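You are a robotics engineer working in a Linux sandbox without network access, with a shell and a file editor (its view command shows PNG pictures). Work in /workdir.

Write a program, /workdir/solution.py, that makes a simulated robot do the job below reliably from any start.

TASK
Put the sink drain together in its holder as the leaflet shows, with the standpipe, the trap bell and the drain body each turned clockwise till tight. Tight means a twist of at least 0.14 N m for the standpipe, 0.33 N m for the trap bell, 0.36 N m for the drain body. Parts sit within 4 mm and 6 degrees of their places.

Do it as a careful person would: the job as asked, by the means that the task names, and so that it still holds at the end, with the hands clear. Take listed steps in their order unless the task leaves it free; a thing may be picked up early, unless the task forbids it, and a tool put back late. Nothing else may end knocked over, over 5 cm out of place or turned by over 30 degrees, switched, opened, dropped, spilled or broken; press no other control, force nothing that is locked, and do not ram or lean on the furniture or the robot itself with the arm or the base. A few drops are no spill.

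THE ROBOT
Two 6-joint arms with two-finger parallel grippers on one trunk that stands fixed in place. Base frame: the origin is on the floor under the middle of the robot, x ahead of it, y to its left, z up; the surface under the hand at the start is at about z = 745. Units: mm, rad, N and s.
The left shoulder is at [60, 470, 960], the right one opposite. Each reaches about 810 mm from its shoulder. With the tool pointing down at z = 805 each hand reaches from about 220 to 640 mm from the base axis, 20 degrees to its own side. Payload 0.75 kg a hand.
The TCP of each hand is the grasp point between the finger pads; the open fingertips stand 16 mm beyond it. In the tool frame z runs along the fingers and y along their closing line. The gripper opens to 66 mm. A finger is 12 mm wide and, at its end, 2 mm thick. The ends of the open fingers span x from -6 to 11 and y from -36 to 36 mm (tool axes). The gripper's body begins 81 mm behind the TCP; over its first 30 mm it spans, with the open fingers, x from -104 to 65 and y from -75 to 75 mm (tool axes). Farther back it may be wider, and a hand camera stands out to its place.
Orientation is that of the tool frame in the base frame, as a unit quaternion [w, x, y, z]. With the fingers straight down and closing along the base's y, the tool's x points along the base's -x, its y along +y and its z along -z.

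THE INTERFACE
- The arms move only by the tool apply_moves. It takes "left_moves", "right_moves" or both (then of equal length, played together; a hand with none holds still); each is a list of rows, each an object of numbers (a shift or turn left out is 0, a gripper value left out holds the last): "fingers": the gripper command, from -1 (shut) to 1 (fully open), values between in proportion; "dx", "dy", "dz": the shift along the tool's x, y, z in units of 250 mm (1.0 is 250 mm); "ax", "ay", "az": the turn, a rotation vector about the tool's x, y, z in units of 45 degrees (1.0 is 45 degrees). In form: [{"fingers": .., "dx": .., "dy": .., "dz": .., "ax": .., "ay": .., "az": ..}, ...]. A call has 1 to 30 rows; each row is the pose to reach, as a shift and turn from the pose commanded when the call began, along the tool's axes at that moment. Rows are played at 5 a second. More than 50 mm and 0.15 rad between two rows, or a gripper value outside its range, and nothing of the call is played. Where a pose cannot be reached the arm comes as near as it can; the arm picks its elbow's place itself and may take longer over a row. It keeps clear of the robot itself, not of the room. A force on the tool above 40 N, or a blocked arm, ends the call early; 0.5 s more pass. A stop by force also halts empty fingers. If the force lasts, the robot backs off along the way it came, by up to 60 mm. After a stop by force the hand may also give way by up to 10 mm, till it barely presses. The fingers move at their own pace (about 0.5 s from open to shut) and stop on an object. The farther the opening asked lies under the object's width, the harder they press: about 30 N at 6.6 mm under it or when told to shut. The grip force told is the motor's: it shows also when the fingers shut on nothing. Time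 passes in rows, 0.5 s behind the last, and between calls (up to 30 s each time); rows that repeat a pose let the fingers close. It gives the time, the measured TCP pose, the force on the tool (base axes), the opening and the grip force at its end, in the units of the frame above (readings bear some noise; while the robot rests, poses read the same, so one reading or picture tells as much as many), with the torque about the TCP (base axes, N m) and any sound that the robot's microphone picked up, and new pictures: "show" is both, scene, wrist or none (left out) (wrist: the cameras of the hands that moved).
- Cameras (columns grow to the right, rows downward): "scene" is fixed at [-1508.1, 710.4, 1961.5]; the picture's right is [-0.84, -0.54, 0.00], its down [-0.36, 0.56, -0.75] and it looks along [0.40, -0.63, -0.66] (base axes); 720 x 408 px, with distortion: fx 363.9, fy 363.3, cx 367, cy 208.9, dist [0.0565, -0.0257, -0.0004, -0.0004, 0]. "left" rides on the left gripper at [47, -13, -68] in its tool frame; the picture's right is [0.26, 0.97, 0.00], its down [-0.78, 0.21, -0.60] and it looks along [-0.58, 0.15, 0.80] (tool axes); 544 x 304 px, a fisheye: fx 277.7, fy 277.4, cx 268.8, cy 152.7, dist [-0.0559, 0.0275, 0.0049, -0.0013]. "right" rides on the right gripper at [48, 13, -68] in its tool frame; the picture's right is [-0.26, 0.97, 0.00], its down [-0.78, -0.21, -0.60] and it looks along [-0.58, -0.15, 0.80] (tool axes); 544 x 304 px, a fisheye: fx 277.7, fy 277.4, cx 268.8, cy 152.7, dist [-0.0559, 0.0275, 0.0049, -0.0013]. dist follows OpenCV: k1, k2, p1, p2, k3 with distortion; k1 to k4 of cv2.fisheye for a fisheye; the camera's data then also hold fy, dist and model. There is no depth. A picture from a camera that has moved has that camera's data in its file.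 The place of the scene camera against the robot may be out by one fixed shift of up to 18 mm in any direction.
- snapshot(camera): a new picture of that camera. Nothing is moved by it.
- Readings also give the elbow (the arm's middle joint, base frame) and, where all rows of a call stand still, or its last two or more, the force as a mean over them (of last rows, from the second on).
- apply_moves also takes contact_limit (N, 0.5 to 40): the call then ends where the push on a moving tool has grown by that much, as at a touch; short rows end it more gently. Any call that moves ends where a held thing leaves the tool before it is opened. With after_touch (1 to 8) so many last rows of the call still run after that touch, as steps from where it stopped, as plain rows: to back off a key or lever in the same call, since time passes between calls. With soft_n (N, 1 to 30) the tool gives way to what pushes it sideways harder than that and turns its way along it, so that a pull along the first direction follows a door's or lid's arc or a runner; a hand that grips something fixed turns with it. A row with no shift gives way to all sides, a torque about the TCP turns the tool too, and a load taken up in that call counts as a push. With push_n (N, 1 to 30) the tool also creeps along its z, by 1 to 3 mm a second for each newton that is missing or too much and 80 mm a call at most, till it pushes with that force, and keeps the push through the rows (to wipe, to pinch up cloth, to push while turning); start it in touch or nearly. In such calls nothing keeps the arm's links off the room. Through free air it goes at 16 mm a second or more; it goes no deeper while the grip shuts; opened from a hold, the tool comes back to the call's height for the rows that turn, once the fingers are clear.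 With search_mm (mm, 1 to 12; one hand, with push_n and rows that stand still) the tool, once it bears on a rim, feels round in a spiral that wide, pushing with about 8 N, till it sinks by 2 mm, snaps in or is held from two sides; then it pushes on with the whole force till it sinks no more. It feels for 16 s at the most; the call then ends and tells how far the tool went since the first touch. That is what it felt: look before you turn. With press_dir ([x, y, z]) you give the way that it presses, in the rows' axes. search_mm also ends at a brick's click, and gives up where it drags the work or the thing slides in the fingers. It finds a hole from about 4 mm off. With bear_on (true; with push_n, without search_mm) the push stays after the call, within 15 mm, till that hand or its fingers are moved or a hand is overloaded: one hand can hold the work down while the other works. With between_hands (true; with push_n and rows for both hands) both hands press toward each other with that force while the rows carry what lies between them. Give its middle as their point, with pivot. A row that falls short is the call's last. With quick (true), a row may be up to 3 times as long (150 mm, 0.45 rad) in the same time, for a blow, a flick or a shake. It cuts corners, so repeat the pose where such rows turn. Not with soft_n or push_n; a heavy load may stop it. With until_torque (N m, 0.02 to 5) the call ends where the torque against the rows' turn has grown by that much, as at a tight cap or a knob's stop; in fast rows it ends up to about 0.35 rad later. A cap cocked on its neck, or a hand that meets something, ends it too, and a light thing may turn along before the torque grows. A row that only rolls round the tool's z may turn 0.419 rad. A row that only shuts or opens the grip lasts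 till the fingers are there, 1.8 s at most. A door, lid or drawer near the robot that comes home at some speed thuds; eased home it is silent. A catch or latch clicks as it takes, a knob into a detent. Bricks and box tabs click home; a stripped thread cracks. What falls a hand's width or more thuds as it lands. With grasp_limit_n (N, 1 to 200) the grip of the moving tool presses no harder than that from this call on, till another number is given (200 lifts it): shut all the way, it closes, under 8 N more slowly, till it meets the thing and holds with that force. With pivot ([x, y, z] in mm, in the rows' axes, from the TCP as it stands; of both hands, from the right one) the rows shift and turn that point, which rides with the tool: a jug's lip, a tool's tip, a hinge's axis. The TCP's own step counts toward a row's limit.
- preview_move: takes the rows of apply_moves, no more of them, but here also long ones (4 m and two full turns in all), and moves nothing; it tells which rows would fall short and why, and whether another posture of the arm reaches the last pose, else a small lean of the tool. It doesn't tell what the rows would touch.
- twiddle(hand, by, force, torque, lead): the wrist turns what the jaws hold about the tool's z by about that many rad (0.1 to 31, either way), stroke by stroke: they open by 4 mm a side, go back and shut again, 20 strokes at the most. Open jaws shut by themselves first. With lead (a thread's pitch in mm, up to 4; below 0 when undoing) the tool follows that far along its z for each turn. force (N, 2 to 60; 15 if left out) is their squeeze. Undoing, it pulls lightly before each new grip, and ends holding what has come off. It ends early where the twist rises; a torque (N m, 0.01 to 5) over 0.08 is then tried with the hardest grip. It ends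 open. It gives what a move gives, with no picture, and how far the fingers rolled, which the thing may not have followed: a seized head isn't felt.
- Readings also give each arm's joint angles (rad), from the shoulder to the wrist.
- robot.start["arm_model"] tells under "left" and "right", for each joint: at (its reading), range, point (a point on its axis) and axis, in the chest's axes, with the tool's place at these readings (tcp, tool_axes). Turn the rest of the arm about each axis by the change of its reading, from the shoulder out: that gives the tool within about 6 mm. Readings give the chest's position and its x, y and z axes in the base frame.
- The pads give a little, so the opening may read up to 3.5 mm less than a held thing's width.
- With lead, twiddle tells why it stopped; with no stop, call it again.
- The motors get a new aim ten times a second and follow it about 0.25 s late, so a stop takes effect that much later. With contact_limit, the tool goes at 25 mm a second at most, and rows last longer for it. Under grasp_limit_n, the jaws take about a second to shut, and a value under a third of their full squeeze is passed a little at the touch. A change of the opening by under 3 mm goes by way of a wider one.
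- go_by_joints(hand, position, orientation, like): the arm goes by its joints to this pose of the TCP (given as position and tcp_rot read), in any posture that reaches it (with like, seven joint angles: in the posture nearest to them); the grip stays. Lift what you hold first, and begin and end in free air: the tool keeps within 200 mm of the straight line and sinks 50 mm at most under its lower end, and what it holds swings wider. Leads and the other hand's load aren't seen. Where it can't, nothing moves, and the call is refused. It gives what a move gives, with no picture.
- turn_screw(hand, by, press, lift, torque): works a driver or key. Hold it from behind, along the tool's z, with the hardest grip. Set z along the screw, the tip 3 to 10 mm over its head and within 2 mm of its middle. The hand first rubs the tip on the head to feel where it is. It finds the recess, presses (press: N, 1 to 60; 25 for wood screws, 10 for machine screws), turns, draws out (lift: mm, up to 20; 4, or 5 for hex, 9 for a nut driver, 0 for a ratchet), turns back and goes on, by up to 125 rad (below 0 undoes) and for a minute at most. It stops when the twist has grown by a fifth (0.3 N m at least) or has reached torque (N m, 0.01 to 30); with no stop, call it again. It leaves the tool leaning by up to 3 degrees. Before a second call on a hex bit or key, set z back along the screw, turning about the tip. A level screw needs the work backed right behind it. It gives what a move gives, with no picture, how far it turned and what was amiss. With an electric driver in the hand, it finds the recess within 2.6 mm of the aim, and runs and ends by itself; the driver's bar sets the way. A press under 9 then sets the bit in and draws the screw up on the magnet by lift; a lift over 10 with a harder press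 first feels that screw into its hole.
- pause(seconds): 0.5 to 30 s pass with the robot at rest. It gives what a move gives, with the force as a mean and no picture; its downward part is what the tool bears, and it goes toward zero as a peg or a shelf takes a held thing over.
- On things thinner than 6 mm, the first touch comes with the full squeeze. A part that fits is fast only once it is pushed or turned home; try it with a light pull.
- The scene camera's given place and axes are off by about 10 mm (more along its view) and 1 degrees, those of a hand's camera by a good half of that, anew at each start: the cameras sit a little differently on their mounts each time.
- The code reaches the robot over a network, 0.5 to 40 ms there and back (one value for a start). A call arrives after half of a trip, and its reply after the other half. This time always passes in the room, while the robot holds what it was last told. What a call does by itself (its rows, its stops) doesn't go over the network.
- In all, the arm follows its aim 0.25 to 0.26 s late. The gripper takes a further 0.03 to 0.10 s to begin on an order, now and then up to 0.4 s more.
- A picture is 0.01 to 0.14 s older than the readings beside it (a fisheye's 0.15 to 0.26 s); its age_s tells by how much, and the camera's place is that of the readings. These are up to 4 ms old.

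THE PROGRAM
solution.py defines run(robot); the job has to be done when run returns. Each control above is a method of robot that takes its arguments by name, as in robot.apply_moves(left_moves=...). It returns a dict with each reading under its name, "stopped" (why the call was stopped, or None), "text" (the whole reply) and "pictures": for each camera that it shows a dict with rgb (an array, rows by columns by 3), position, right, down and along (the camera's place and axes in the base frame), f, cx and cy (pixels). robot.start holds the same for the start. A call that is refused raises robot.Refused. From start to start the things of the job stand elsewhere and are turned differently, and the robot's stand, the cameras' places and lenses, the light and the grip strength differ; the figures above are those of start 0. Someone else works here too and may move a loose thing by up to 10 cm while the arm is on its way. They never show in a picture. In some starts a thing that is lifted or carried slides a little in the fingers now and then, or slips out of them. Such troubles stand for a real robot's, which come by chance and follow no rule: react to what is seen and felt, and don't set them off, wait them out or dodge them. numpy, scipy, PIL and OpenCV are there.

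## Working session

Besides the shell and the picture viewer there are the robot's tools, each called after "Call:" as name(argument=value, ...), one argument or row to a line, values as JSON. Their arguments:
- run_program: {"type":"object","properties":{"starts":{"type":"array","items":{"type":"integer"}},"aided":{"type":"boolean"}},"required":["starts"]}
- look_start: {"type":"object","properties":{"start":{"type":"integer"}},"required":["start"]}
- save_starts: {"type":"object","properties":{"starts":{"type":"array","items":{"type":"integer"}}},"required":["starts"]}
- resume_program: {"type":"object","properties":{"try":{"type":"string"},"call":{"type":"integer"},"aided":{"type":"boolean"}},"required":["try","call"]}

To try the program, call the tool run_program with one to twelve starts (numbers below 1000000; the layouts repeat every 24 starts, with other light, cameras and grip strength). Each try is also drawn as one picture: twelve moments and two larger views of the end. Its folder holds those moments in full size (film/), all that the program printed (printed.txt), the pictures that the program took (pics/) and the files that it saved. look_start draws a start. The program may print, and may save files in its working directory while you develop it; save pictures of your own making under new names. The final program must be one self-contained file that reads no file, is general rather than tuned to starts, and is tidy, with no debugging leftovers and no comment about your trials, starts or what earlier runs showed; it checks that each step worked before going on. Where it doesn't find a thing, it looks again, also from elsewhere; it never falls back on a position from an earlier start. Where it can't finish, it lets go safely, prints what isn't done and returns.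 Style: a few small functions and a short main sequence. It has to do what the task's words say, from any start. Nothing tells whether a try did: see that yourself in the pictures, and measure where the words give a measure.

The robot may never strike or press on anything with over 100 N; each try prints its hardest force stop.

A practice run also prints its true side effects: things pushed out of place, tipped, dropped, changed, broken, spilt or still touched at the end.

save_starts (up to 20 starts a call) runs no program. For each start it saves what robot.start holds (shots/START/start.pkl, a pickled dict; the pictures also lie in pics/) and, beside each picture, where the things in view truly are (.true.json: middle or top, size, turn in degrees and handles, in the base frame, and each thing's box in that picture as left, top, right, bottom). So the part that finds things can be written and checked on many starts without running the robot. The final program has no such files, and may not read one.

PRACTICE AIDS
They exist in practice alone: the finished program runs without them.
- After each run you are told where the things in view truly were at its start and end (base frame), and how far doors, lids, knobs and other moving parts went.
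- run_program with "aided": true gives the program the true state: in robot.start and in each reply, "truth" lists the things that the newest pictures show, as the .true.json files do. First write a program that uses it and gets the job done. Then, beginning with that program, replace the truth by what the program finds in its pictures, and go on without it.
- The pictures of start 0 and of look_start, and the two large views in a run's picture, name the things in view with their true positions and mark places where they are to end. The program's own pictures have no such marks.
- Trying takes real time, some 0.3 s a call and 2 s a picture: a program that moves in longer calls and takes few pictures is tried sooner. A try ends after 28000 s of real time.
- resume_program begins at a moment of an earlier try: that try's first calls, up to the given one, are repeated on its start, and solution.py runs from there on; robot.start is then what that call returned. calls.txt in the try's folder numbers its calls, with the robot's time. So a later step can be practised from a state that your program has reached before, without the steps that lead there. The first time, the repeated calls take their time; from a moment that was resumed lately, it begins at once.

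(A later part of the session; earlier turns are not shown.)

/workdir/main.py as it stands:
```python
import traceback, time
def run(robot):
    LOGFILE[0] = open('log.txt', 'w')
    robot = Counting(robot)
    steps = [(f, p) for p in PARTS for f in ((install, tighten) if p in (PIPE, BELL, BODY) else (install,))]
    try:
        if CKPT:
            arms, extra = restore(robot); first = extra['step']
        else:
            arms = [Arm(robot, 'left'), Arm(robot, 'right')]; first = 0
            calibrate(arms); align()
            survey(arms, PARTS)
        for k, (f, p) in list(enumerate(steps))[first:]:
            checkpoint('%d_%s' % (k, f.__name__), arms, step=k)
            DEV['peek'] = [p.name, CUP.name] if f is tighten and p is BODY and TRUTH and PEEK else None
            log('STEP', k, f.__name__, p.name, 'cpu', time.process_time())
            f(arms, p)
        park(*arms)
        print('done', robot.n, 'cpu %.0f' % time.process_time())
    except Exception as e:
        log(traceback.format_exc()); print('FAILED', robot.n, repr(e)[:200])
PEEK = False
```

View /workdir/v/a.png

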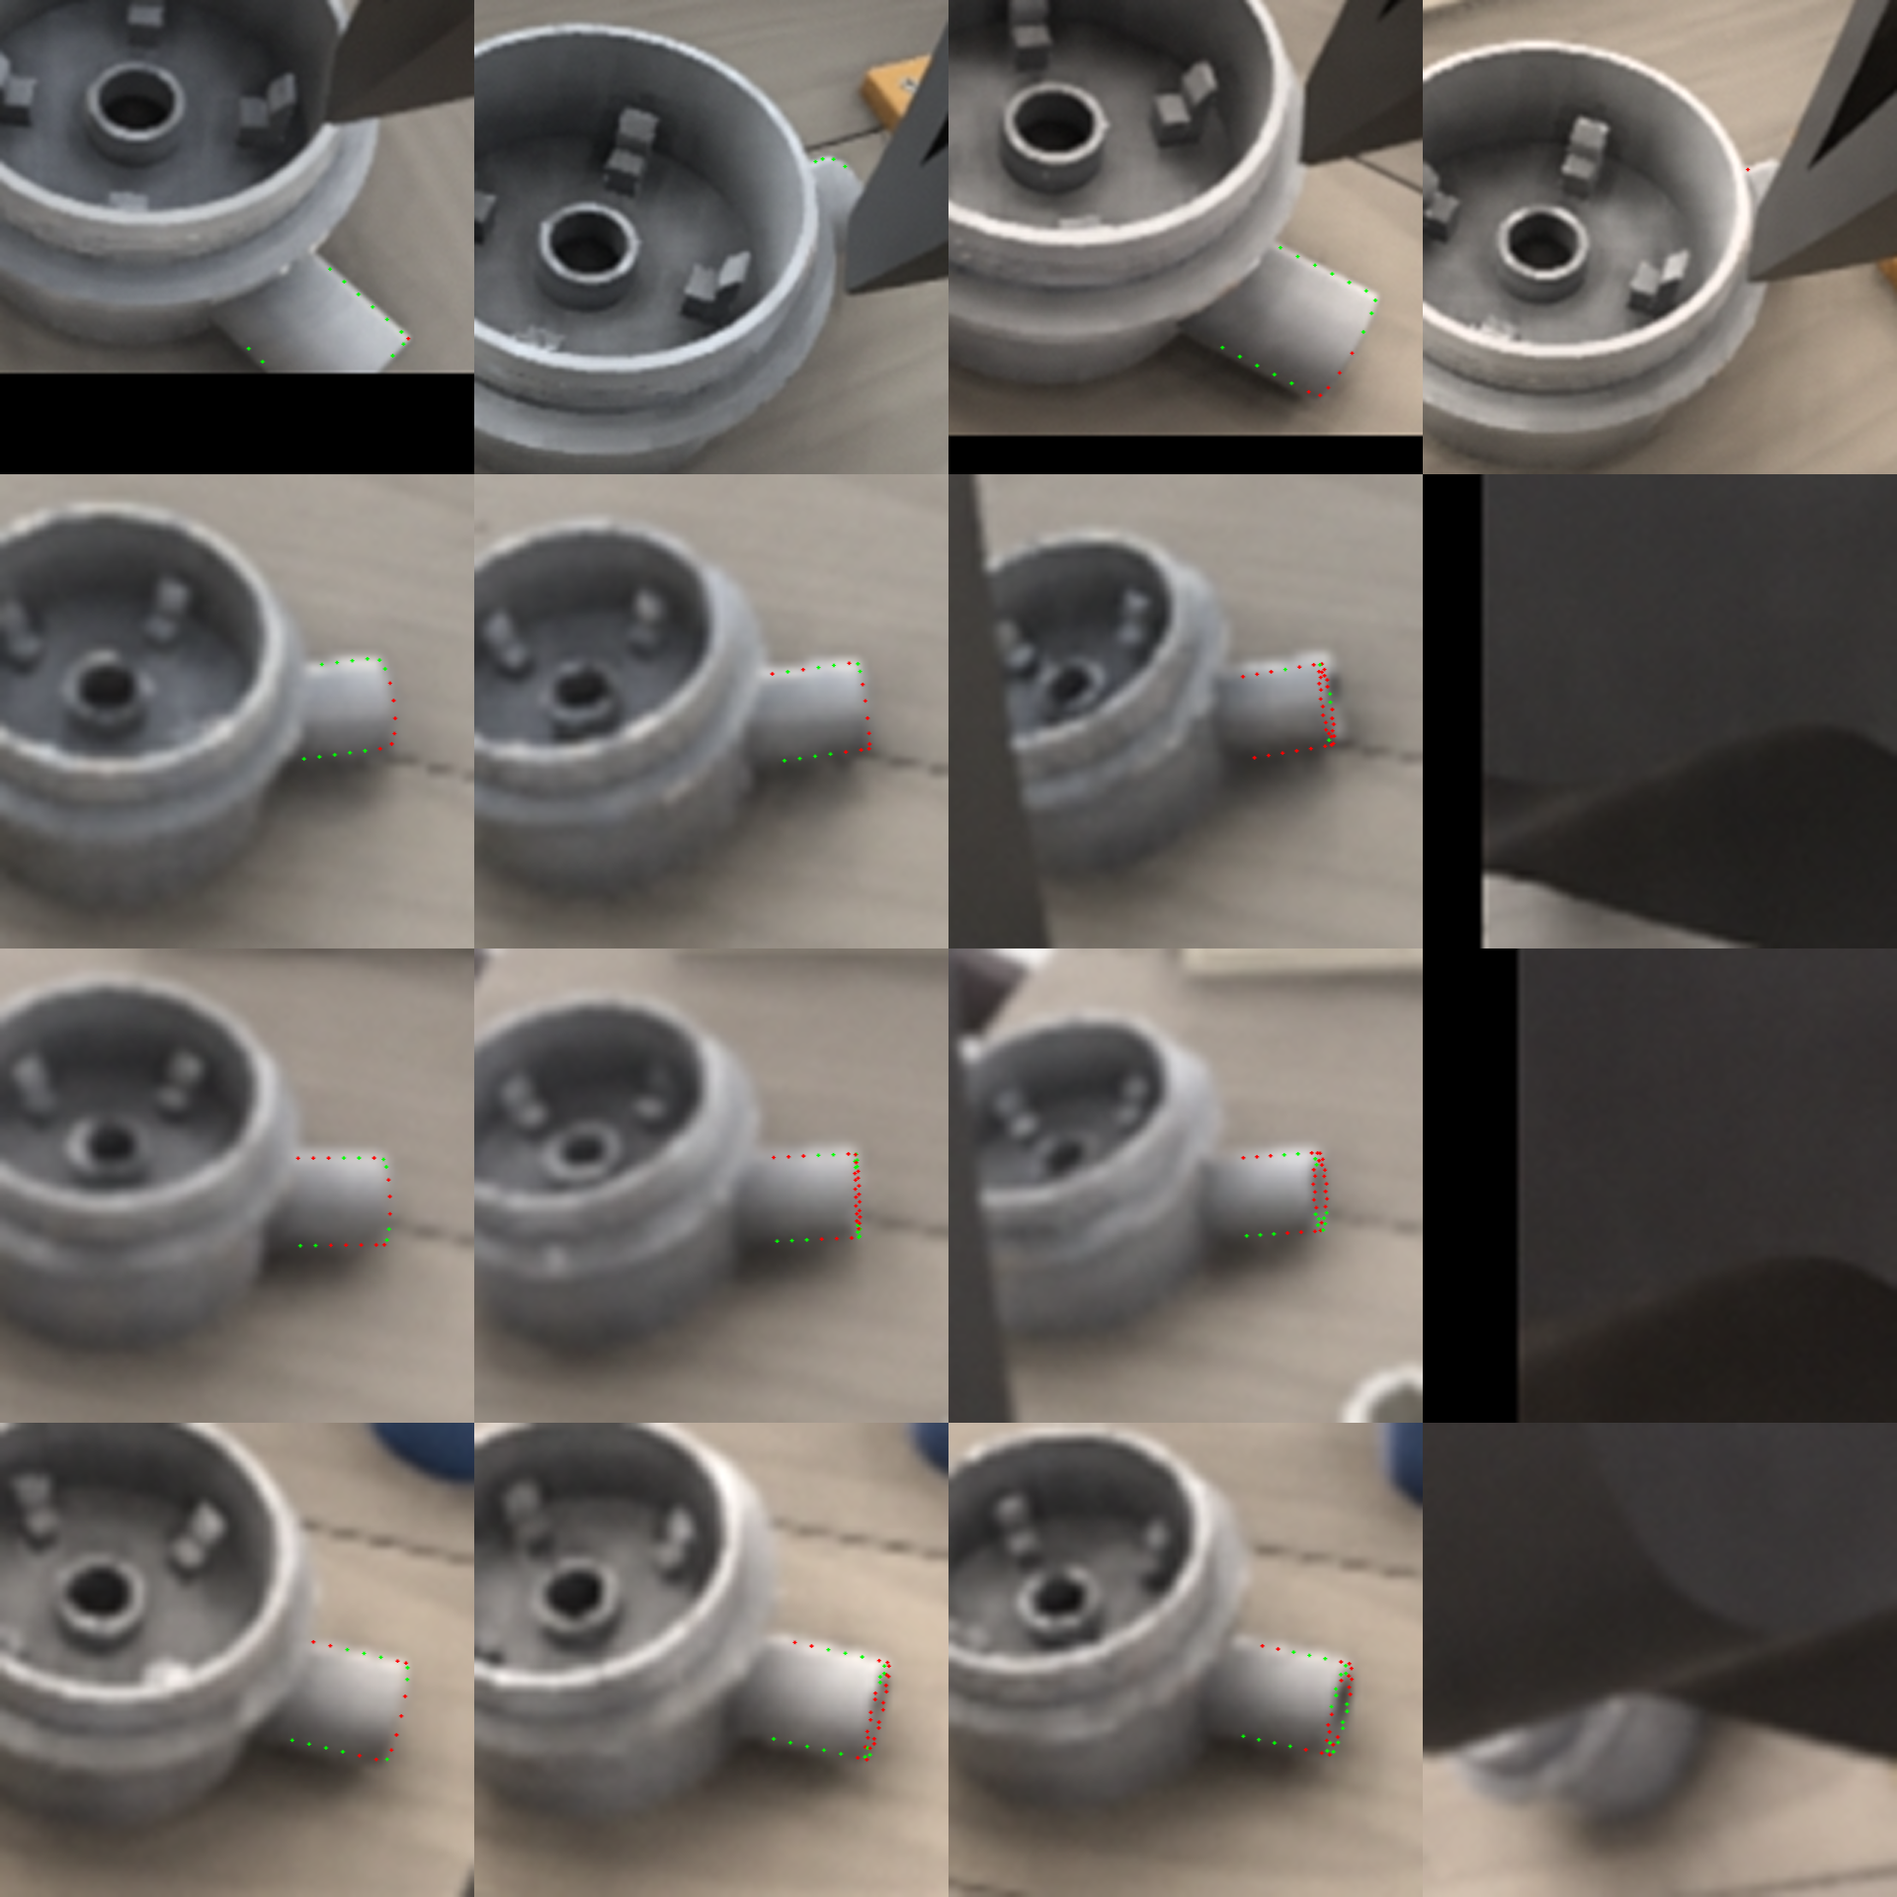

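```bash
cd /workdir && wc -l src/*.py main.py && cat mk.sh && cat src/a_core.py
```

```text
  270 src/a_core.py
  404 src/b_vision.py
   97 src/c_calib.py
  172 src/d_plan.py
  321 src/e_task.py
   76 src/y_dev.py
    8 src/z_log.py
   22 main.py
 1370 total
#!/bin/bash
cd /workdir; cat src/[a-z]_*.py > dev.py; cat dev.py $1 > solution.py
if [ -n "$2" ]; then python3 -c "print('CKPT=%r'%open('$2','rb').read().hex())" >> solution.py; else echo "CKPT=None" >> solution.py; fi
python3 -c "import solution"
"""Assembles the sink drain in its holder with two soft arms, guided by the hand cameras.

Poses are 4 x 4 matrices in the base frame (mm, rad). A part's frame lies in the middle of its
underside, with z up and x along its spout or bar.
"""
from contextlib import suppress
from dataclasses import dataclass
from itertools import chain, product

import cv2
import numpy as np
from numpy import radians as rad
from numpy.linalg import inv, norm
from scipy.optimize import least_squares
from scipy.spatial.distance import cdist
from scipy.spatial.transform import Rotation

TABLE = 745.0  # its height
TRUNK = 130.0  # how far ahead the hands keep of the robot's middle


class Failure(Exception):
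    """A step could not be done."""


# ---------------------------------------------------------------- geometry

def rot_z(a):
    return np.array([[np.cos(a), -np.sin(a), 0], [np.sin(a), np.cos(a), 0], [0, 0, 1]])


def rot_y(a):
    return np.array([[np.cos(a), 0, np.sin(a)], [0, 1, 0], [-np.sin(a), 0, np.cos(a)]])


def pose(R=np.eye(3), p=(0, 0, 0)):
    T = np.eye(4)
    T[:3, :3], T[:3, 3] = R, p
    return T


def shift(x=0, y=0, z=0):
    return pose(p=(x, y, z))


def spin(a):
    return pose(rot_z(a))


def from_vec(v):
    """The pose for a shift and a rotation vector."""
    return pose(cv2.Rodrigues(np.array(v[3:], float))[0], v[:3])


def to_vec(T):
    return np.r_[T[:3, 3], Rotation.from_matrix(T[:3, :3]).as_rotvec()]


def apply(T, points):
    return points @ T[:3, :3].T + T[:3, 3]


def wrap(a):
    return (a + np.pi) % (2 * np.pi) - np.pi


def yaw_of(T):
    return np.arctan2(T[1, 0], T[0, 0])


def tilt_of(T):
    return np.arccos(np.clip(T[2, 2], -1, 1))


def upright(T, z):
    """The pose stood up straight, at a height."""
    return pose(rot_z(yaw_of(T)), [*T[:2, 3], z])


def circling(T, centre, angle, sink=0.0):
    """The poses on the way round the vertical through a point."""
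    return [shift(*centre) @ spin(angle * f) @ shift(*-centre) @ shift(z=-sink * f) @ T
            for f in np.linspace(0, 1, int(abs(angle) / .08) + 2)[1:]]


def leaning(heading, lean):
    """The tool's axes with the fingers down, leaning forward toward the heading."""
    return rot_z(heading) @ rot_y(np.pi - lean)


# ---------------------------------------------------------------- arms

class Linkage:
    """An arm's kinematics. Its errors: joint offsets, shoulder place, link lengths, camera mount."""
    SPREAD = np.r_[rad([.8, .6, .6, 2.5, 2.5, 3.5]), [1.5, 1.5, 2], [.7, .7, .7], [4.5, 4.5, 9], rad([.6, .6, .6])]

    def __init__(self, side, errors=np.zeros(18)):
        self.offsets, self.mount = errors[:6], from_vec(errors[12:])
        self.shoulder = [60, 470 if side == 'left' else -470, 960] + errors[6:9]
        self.upper, self.fore, self.hand = [300, 300, 199.7] + errors[9:12]

    def forward(self, q):
        q = q + self.offsets
        upper = rot_z(q[0]) @ rot_y(q[1])
        fore = upper @ rot_y(q[2])
        R = fore @ rot_z(q[3]) @ rot_y(q[4]) @ rot_z(q[5])
        return pose(R, self.shoulder + upper @ [60, 0, self.upper] + fore[:, 2] * self.fore + R[:, 2] * self.hand)

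    def inverse(self, T, reach=602):
        """The joint angles for a tool pose, or None if it is out of reach."""
        wrist = T[:3, 3] - self.hand * T[:3, 2] - self.shoulder
        if not 230 < norm(wrist) < reach:
            return None
        upper, crank = np.hypot(60, self.upper), np.arctan2(60, self.upper)
        bend = np.arccos(min(1, (wrist @ wrist - upper ** 2 - self.fore ** 2) / (2 * upper * self.fore)))
        rise = np.arctan2(norm(wrist[:2]), wrist[2]) - np.angle(upper + self.fore * np.exp(1j * bend))
        waist = np.arctan2(wrist[1], wrist[0])
        M = (rot_z(waist) @ rot_y(rise + bend)).T @ T[:3, :3]
        q = np.array([waist, rise - crank, bend + crank, np.arctan2(M[1, 2], M[0, 2]),
                      np.arccos(M[2, 2]), np.arctan2(M[2, 1], -M[2, 0])]) - self.offsets
        inside = q[1] < 1.15 and abs(q[3]) < 1.7 and .25 < q[4] < 2.1 and abs(q[5]) < 2.85
        return q if inside else None


class Arm:
    """One arm. It keeps track of its command and of how far beyond its goal each joint must be sent."""
    PLAY = np.array([2.5, 18, 6, 3, 3, 3]) * 1e-3  # half the slack that friction gives each joint
    SAG = np.array([0, 28, 6, 0, 0, 0]) * 1e-3
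    LEVER = np.array([600, 600, 350, 200, 200, 60])

    def __init__(self, robot, side):
        self.robot, self.side = robot, side
        self.nominal = self.model = Linkage(side)
        self.signs = np.array([-1, 1, 1, -1, 1, -1]) if side == 'left' else np.ones(6)
        self.read(robot.start)
        self.camera = inv(self.nominal.forward(self.q)) @ camera_pose(robot.start['pictures'][side])
        self.lead = np.array([-self.PLAY, self.PLAY]) - self.SAG
        self.way = np.zeros(6, int)
        self.load, self.held = None, None  # the part that it carries, and that part's pose in the tool's frame
        self.command, self.goal, self.drifted = self.q, self.q, True
        self.reset()

    @property
    def tool(self):
        return self.model.forward(self.q)

    @property
    def aim(self):
        return self.model.forward(self.goal)

    @property
    def twist(self):
        """The torque with which the hand turns something clockwise."""
        return -np.dot(self.reply[self.side + '_moment'], self.tool[:3, 2])

    def holds(self, grip):
        return max(.7, grip.width - 3.5) < self.width < grip.width + 3.5

    def read(self, reply):
        """Takes in a reply; the joint readings are sharpened by the steadier reading of the tool's pose."""
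        self.reply, self.width = reply, reply[self.side + '_gripper_width']
        q = np.delete(reply[self.side + '_joint angles'], 2) * self.signs
        turn = Rotation.from_quat(np.roll(reply[self.side + '_tcp_rot'], -1)).as_matrix()
        back = inv(pose(turn, reply[self.side + '_position']))
        miss = [to_vec(back @ self.nominal.forward(q + d)) / [.15, .15, .15, .001, .001, .001]
                for d in np.r_[np.zeros((1, 6)), np.eye(6) * .001]]
        J = (miss[1:] - miss[0]).T
        self.q = q - .001 * np.linalg.solve(J.T @ J + np.eye(6), J.T @ miss[0])

    def reset(self):
        """Makes the command known again, by an absolute move to where the arm stands."""
        command = self.q + self.lead.mean(0)
        T = self.nominal.forward(command)
        with suppress(self.robot.Refused):
            self.read(self.robot.go_by_joints(
                hand=self.side, position=T[:3, 3].tolist(), like=np.insert(command * self.signs, 2, 0).tolist(),
                orientation=np.roll(Rotation.from_matrix(T[:3, :3]).as_quat(), 1).tolist()))
            self.command, self.goal, self.drifted = command, self.q, False

    def spaced(self, commands):
        """The commands, with more between them where a step would be too fast."""
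        for a, b in zip([self.command, *commands], commands):
            way = [self.nominal.forward(q) for q in np.linspace(a, b, 2 + int(abs(b - a).max() / .15))]
            steps = [to_vec(inv(S) @ T) for S, T in zip(way, way[1:])]
            count = 1 + int(len(steps) * max(max(norm(v[:3]) / 30, norm(v[3:]) / .11) for v in steps))
            yield from np.linspace(a, b, count + 1)[1:]

    def send(self, commands, width=None, **options):
        """Plays joint commands as rows; tells whether all of them were played."""
        commands = list(self.spaced(commands))
        for first in range(0, len(commands), 30):
            back, rows = inv(self.nominal.forward(self.command)), []
            for q in commands[first:first + 30]:
                step = to_vec(back @ self.nominal.forward(q)) / ([250] * 3 + [np.pi / 4] * 3)
                rows.append(dict(zip(('dx', 'dy', 'dz', 'ax', 'ay', 'az'), step.tolist())))
                if width is not None:
                    rows[-1]['fingers'] = min(1.0, width / 33 - 1)
            self.read(self.robot.apply_moves(**{self.side + '_moves': rows}, **options))
            self.command, cut = q, self.reply['stopped'] or 'out of reach' in self.reply['text']
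            if cut:
                log('cut short', self.side, self.reply['stopped'], [k for k in self.reply['text'].split('\n') if 'reach' in k], self.q, commands[0], commands[-1], DEV['robot'].n)
                self.command, self.goal, self.drifted = self.q, self.q, True
            if self.load and self.width < max(.7, self.load.grip.width - 3.5):
                lost, self.load = self.load, None
                lost.last = upright(self.tool @ self.held, TABLE)[:3, 3]
                raise Failure(f'the {lost.name} has slipped out of the fingers')
            if cut:
                return False
        return True

    def follow(self, goals, free=True, width=None, **options):
        """Moves through joint goals, leading each joint by its friction. In free air it learns that lead."""
        before, commands, moving = self.q, [], np.zeros(6, bool)
        for q in goals:
            go = abs(q - self.goal) * self.LEVER > .5
            self.way, self.goal, moving = np.where(go, q > self.goal, self.way), np.where(go, q, self.goal), moving | go
            commands.append(q + np.where(moving, self.lead[self.way, range(6)], self.lead.mean(0)))
        last = commands[-1]
        commands = [*np.linspace(self.command, commands[0], 4)[1:-1], *commands, last, last]
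        if free:  # with no load on their friction, the joints don't creep
            commands += [*np.linspace(last, self.goal + self.lead.mean(0), 4)[1:]]
        done = self.send(commands, width, **options)
        if done and free:
            self.learn(last - self.q, abs(self.q - before), moving & (not self.drifted))
            self.goal = self.q
        return done

    def learn(self, lead, moved, asked):
        """Notes how far the command led the joints that were asked to move."""
        sign, now, back = 2 * self.way - 1, (self.way, range(6)), (1 - self.way, range(6))
        news = lead - self.lead[now]
        self.lead[now] += news * (asked & ((moved > .001) | (news * sign > 0))) * np.where(moved > .012, 1, .7)
        self.lead[back] = np.where(asked & (moved > .06), lead - 1.8 * self.PLAY * sign, self.lead[back])
        self.lead = np.clip(self.lead, -self.SAG - 2 * self.PLAY - .008, -self.SAG + 2 * self.PLAY + .008)

    def solve(self, T):
        q = self.model.inverse(T, 604.5)
        if q is None:
            raise Failure(f'the {self.side} arm cannot reach {T[:3, 3].round()}')
        return q

    def swing(self, T, **options):
        """Goes to a pose with all joints turning evenly."""
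        return self.trace([T], **options)

    def line(self, T, step=12, **options):
        """Goes to a pose in a straight line, by so many mm a row."""
        start = self.aim
        v = to_vec(inv(start) @ T)
        count = int(max(norm(v[:3]) / step, norm(v[3:]) / .08)) + 1
        return self.trace([start @ from_vec(v * (k + 1) / count) for k in range(count)], **options)

    def trace(self, poses, **options):
        return self.follow([self.solve(T) for T in poses], **options)

    def settle(self, T, tolerance=.9):
        """Corrects the command in free air till the tool stands at the pose; its height counts half."""
        for k in range(9):
            miss = np.r_[(self.tool - T)[:3, 3] * [1, 1, .5], 60 * to_vec(inv(T) @ self.tool)[3:]]
            if norm(miss) < tolerance + .1 * k:
                break
            self.swing(T)

    def fingers(self, width, **options):
        self.send([self.command] * 3, width, **options)

    def look(self):
        self.send([self.command], show='wrist')
        return View(self, self.reply['pictures'][self.side])
```

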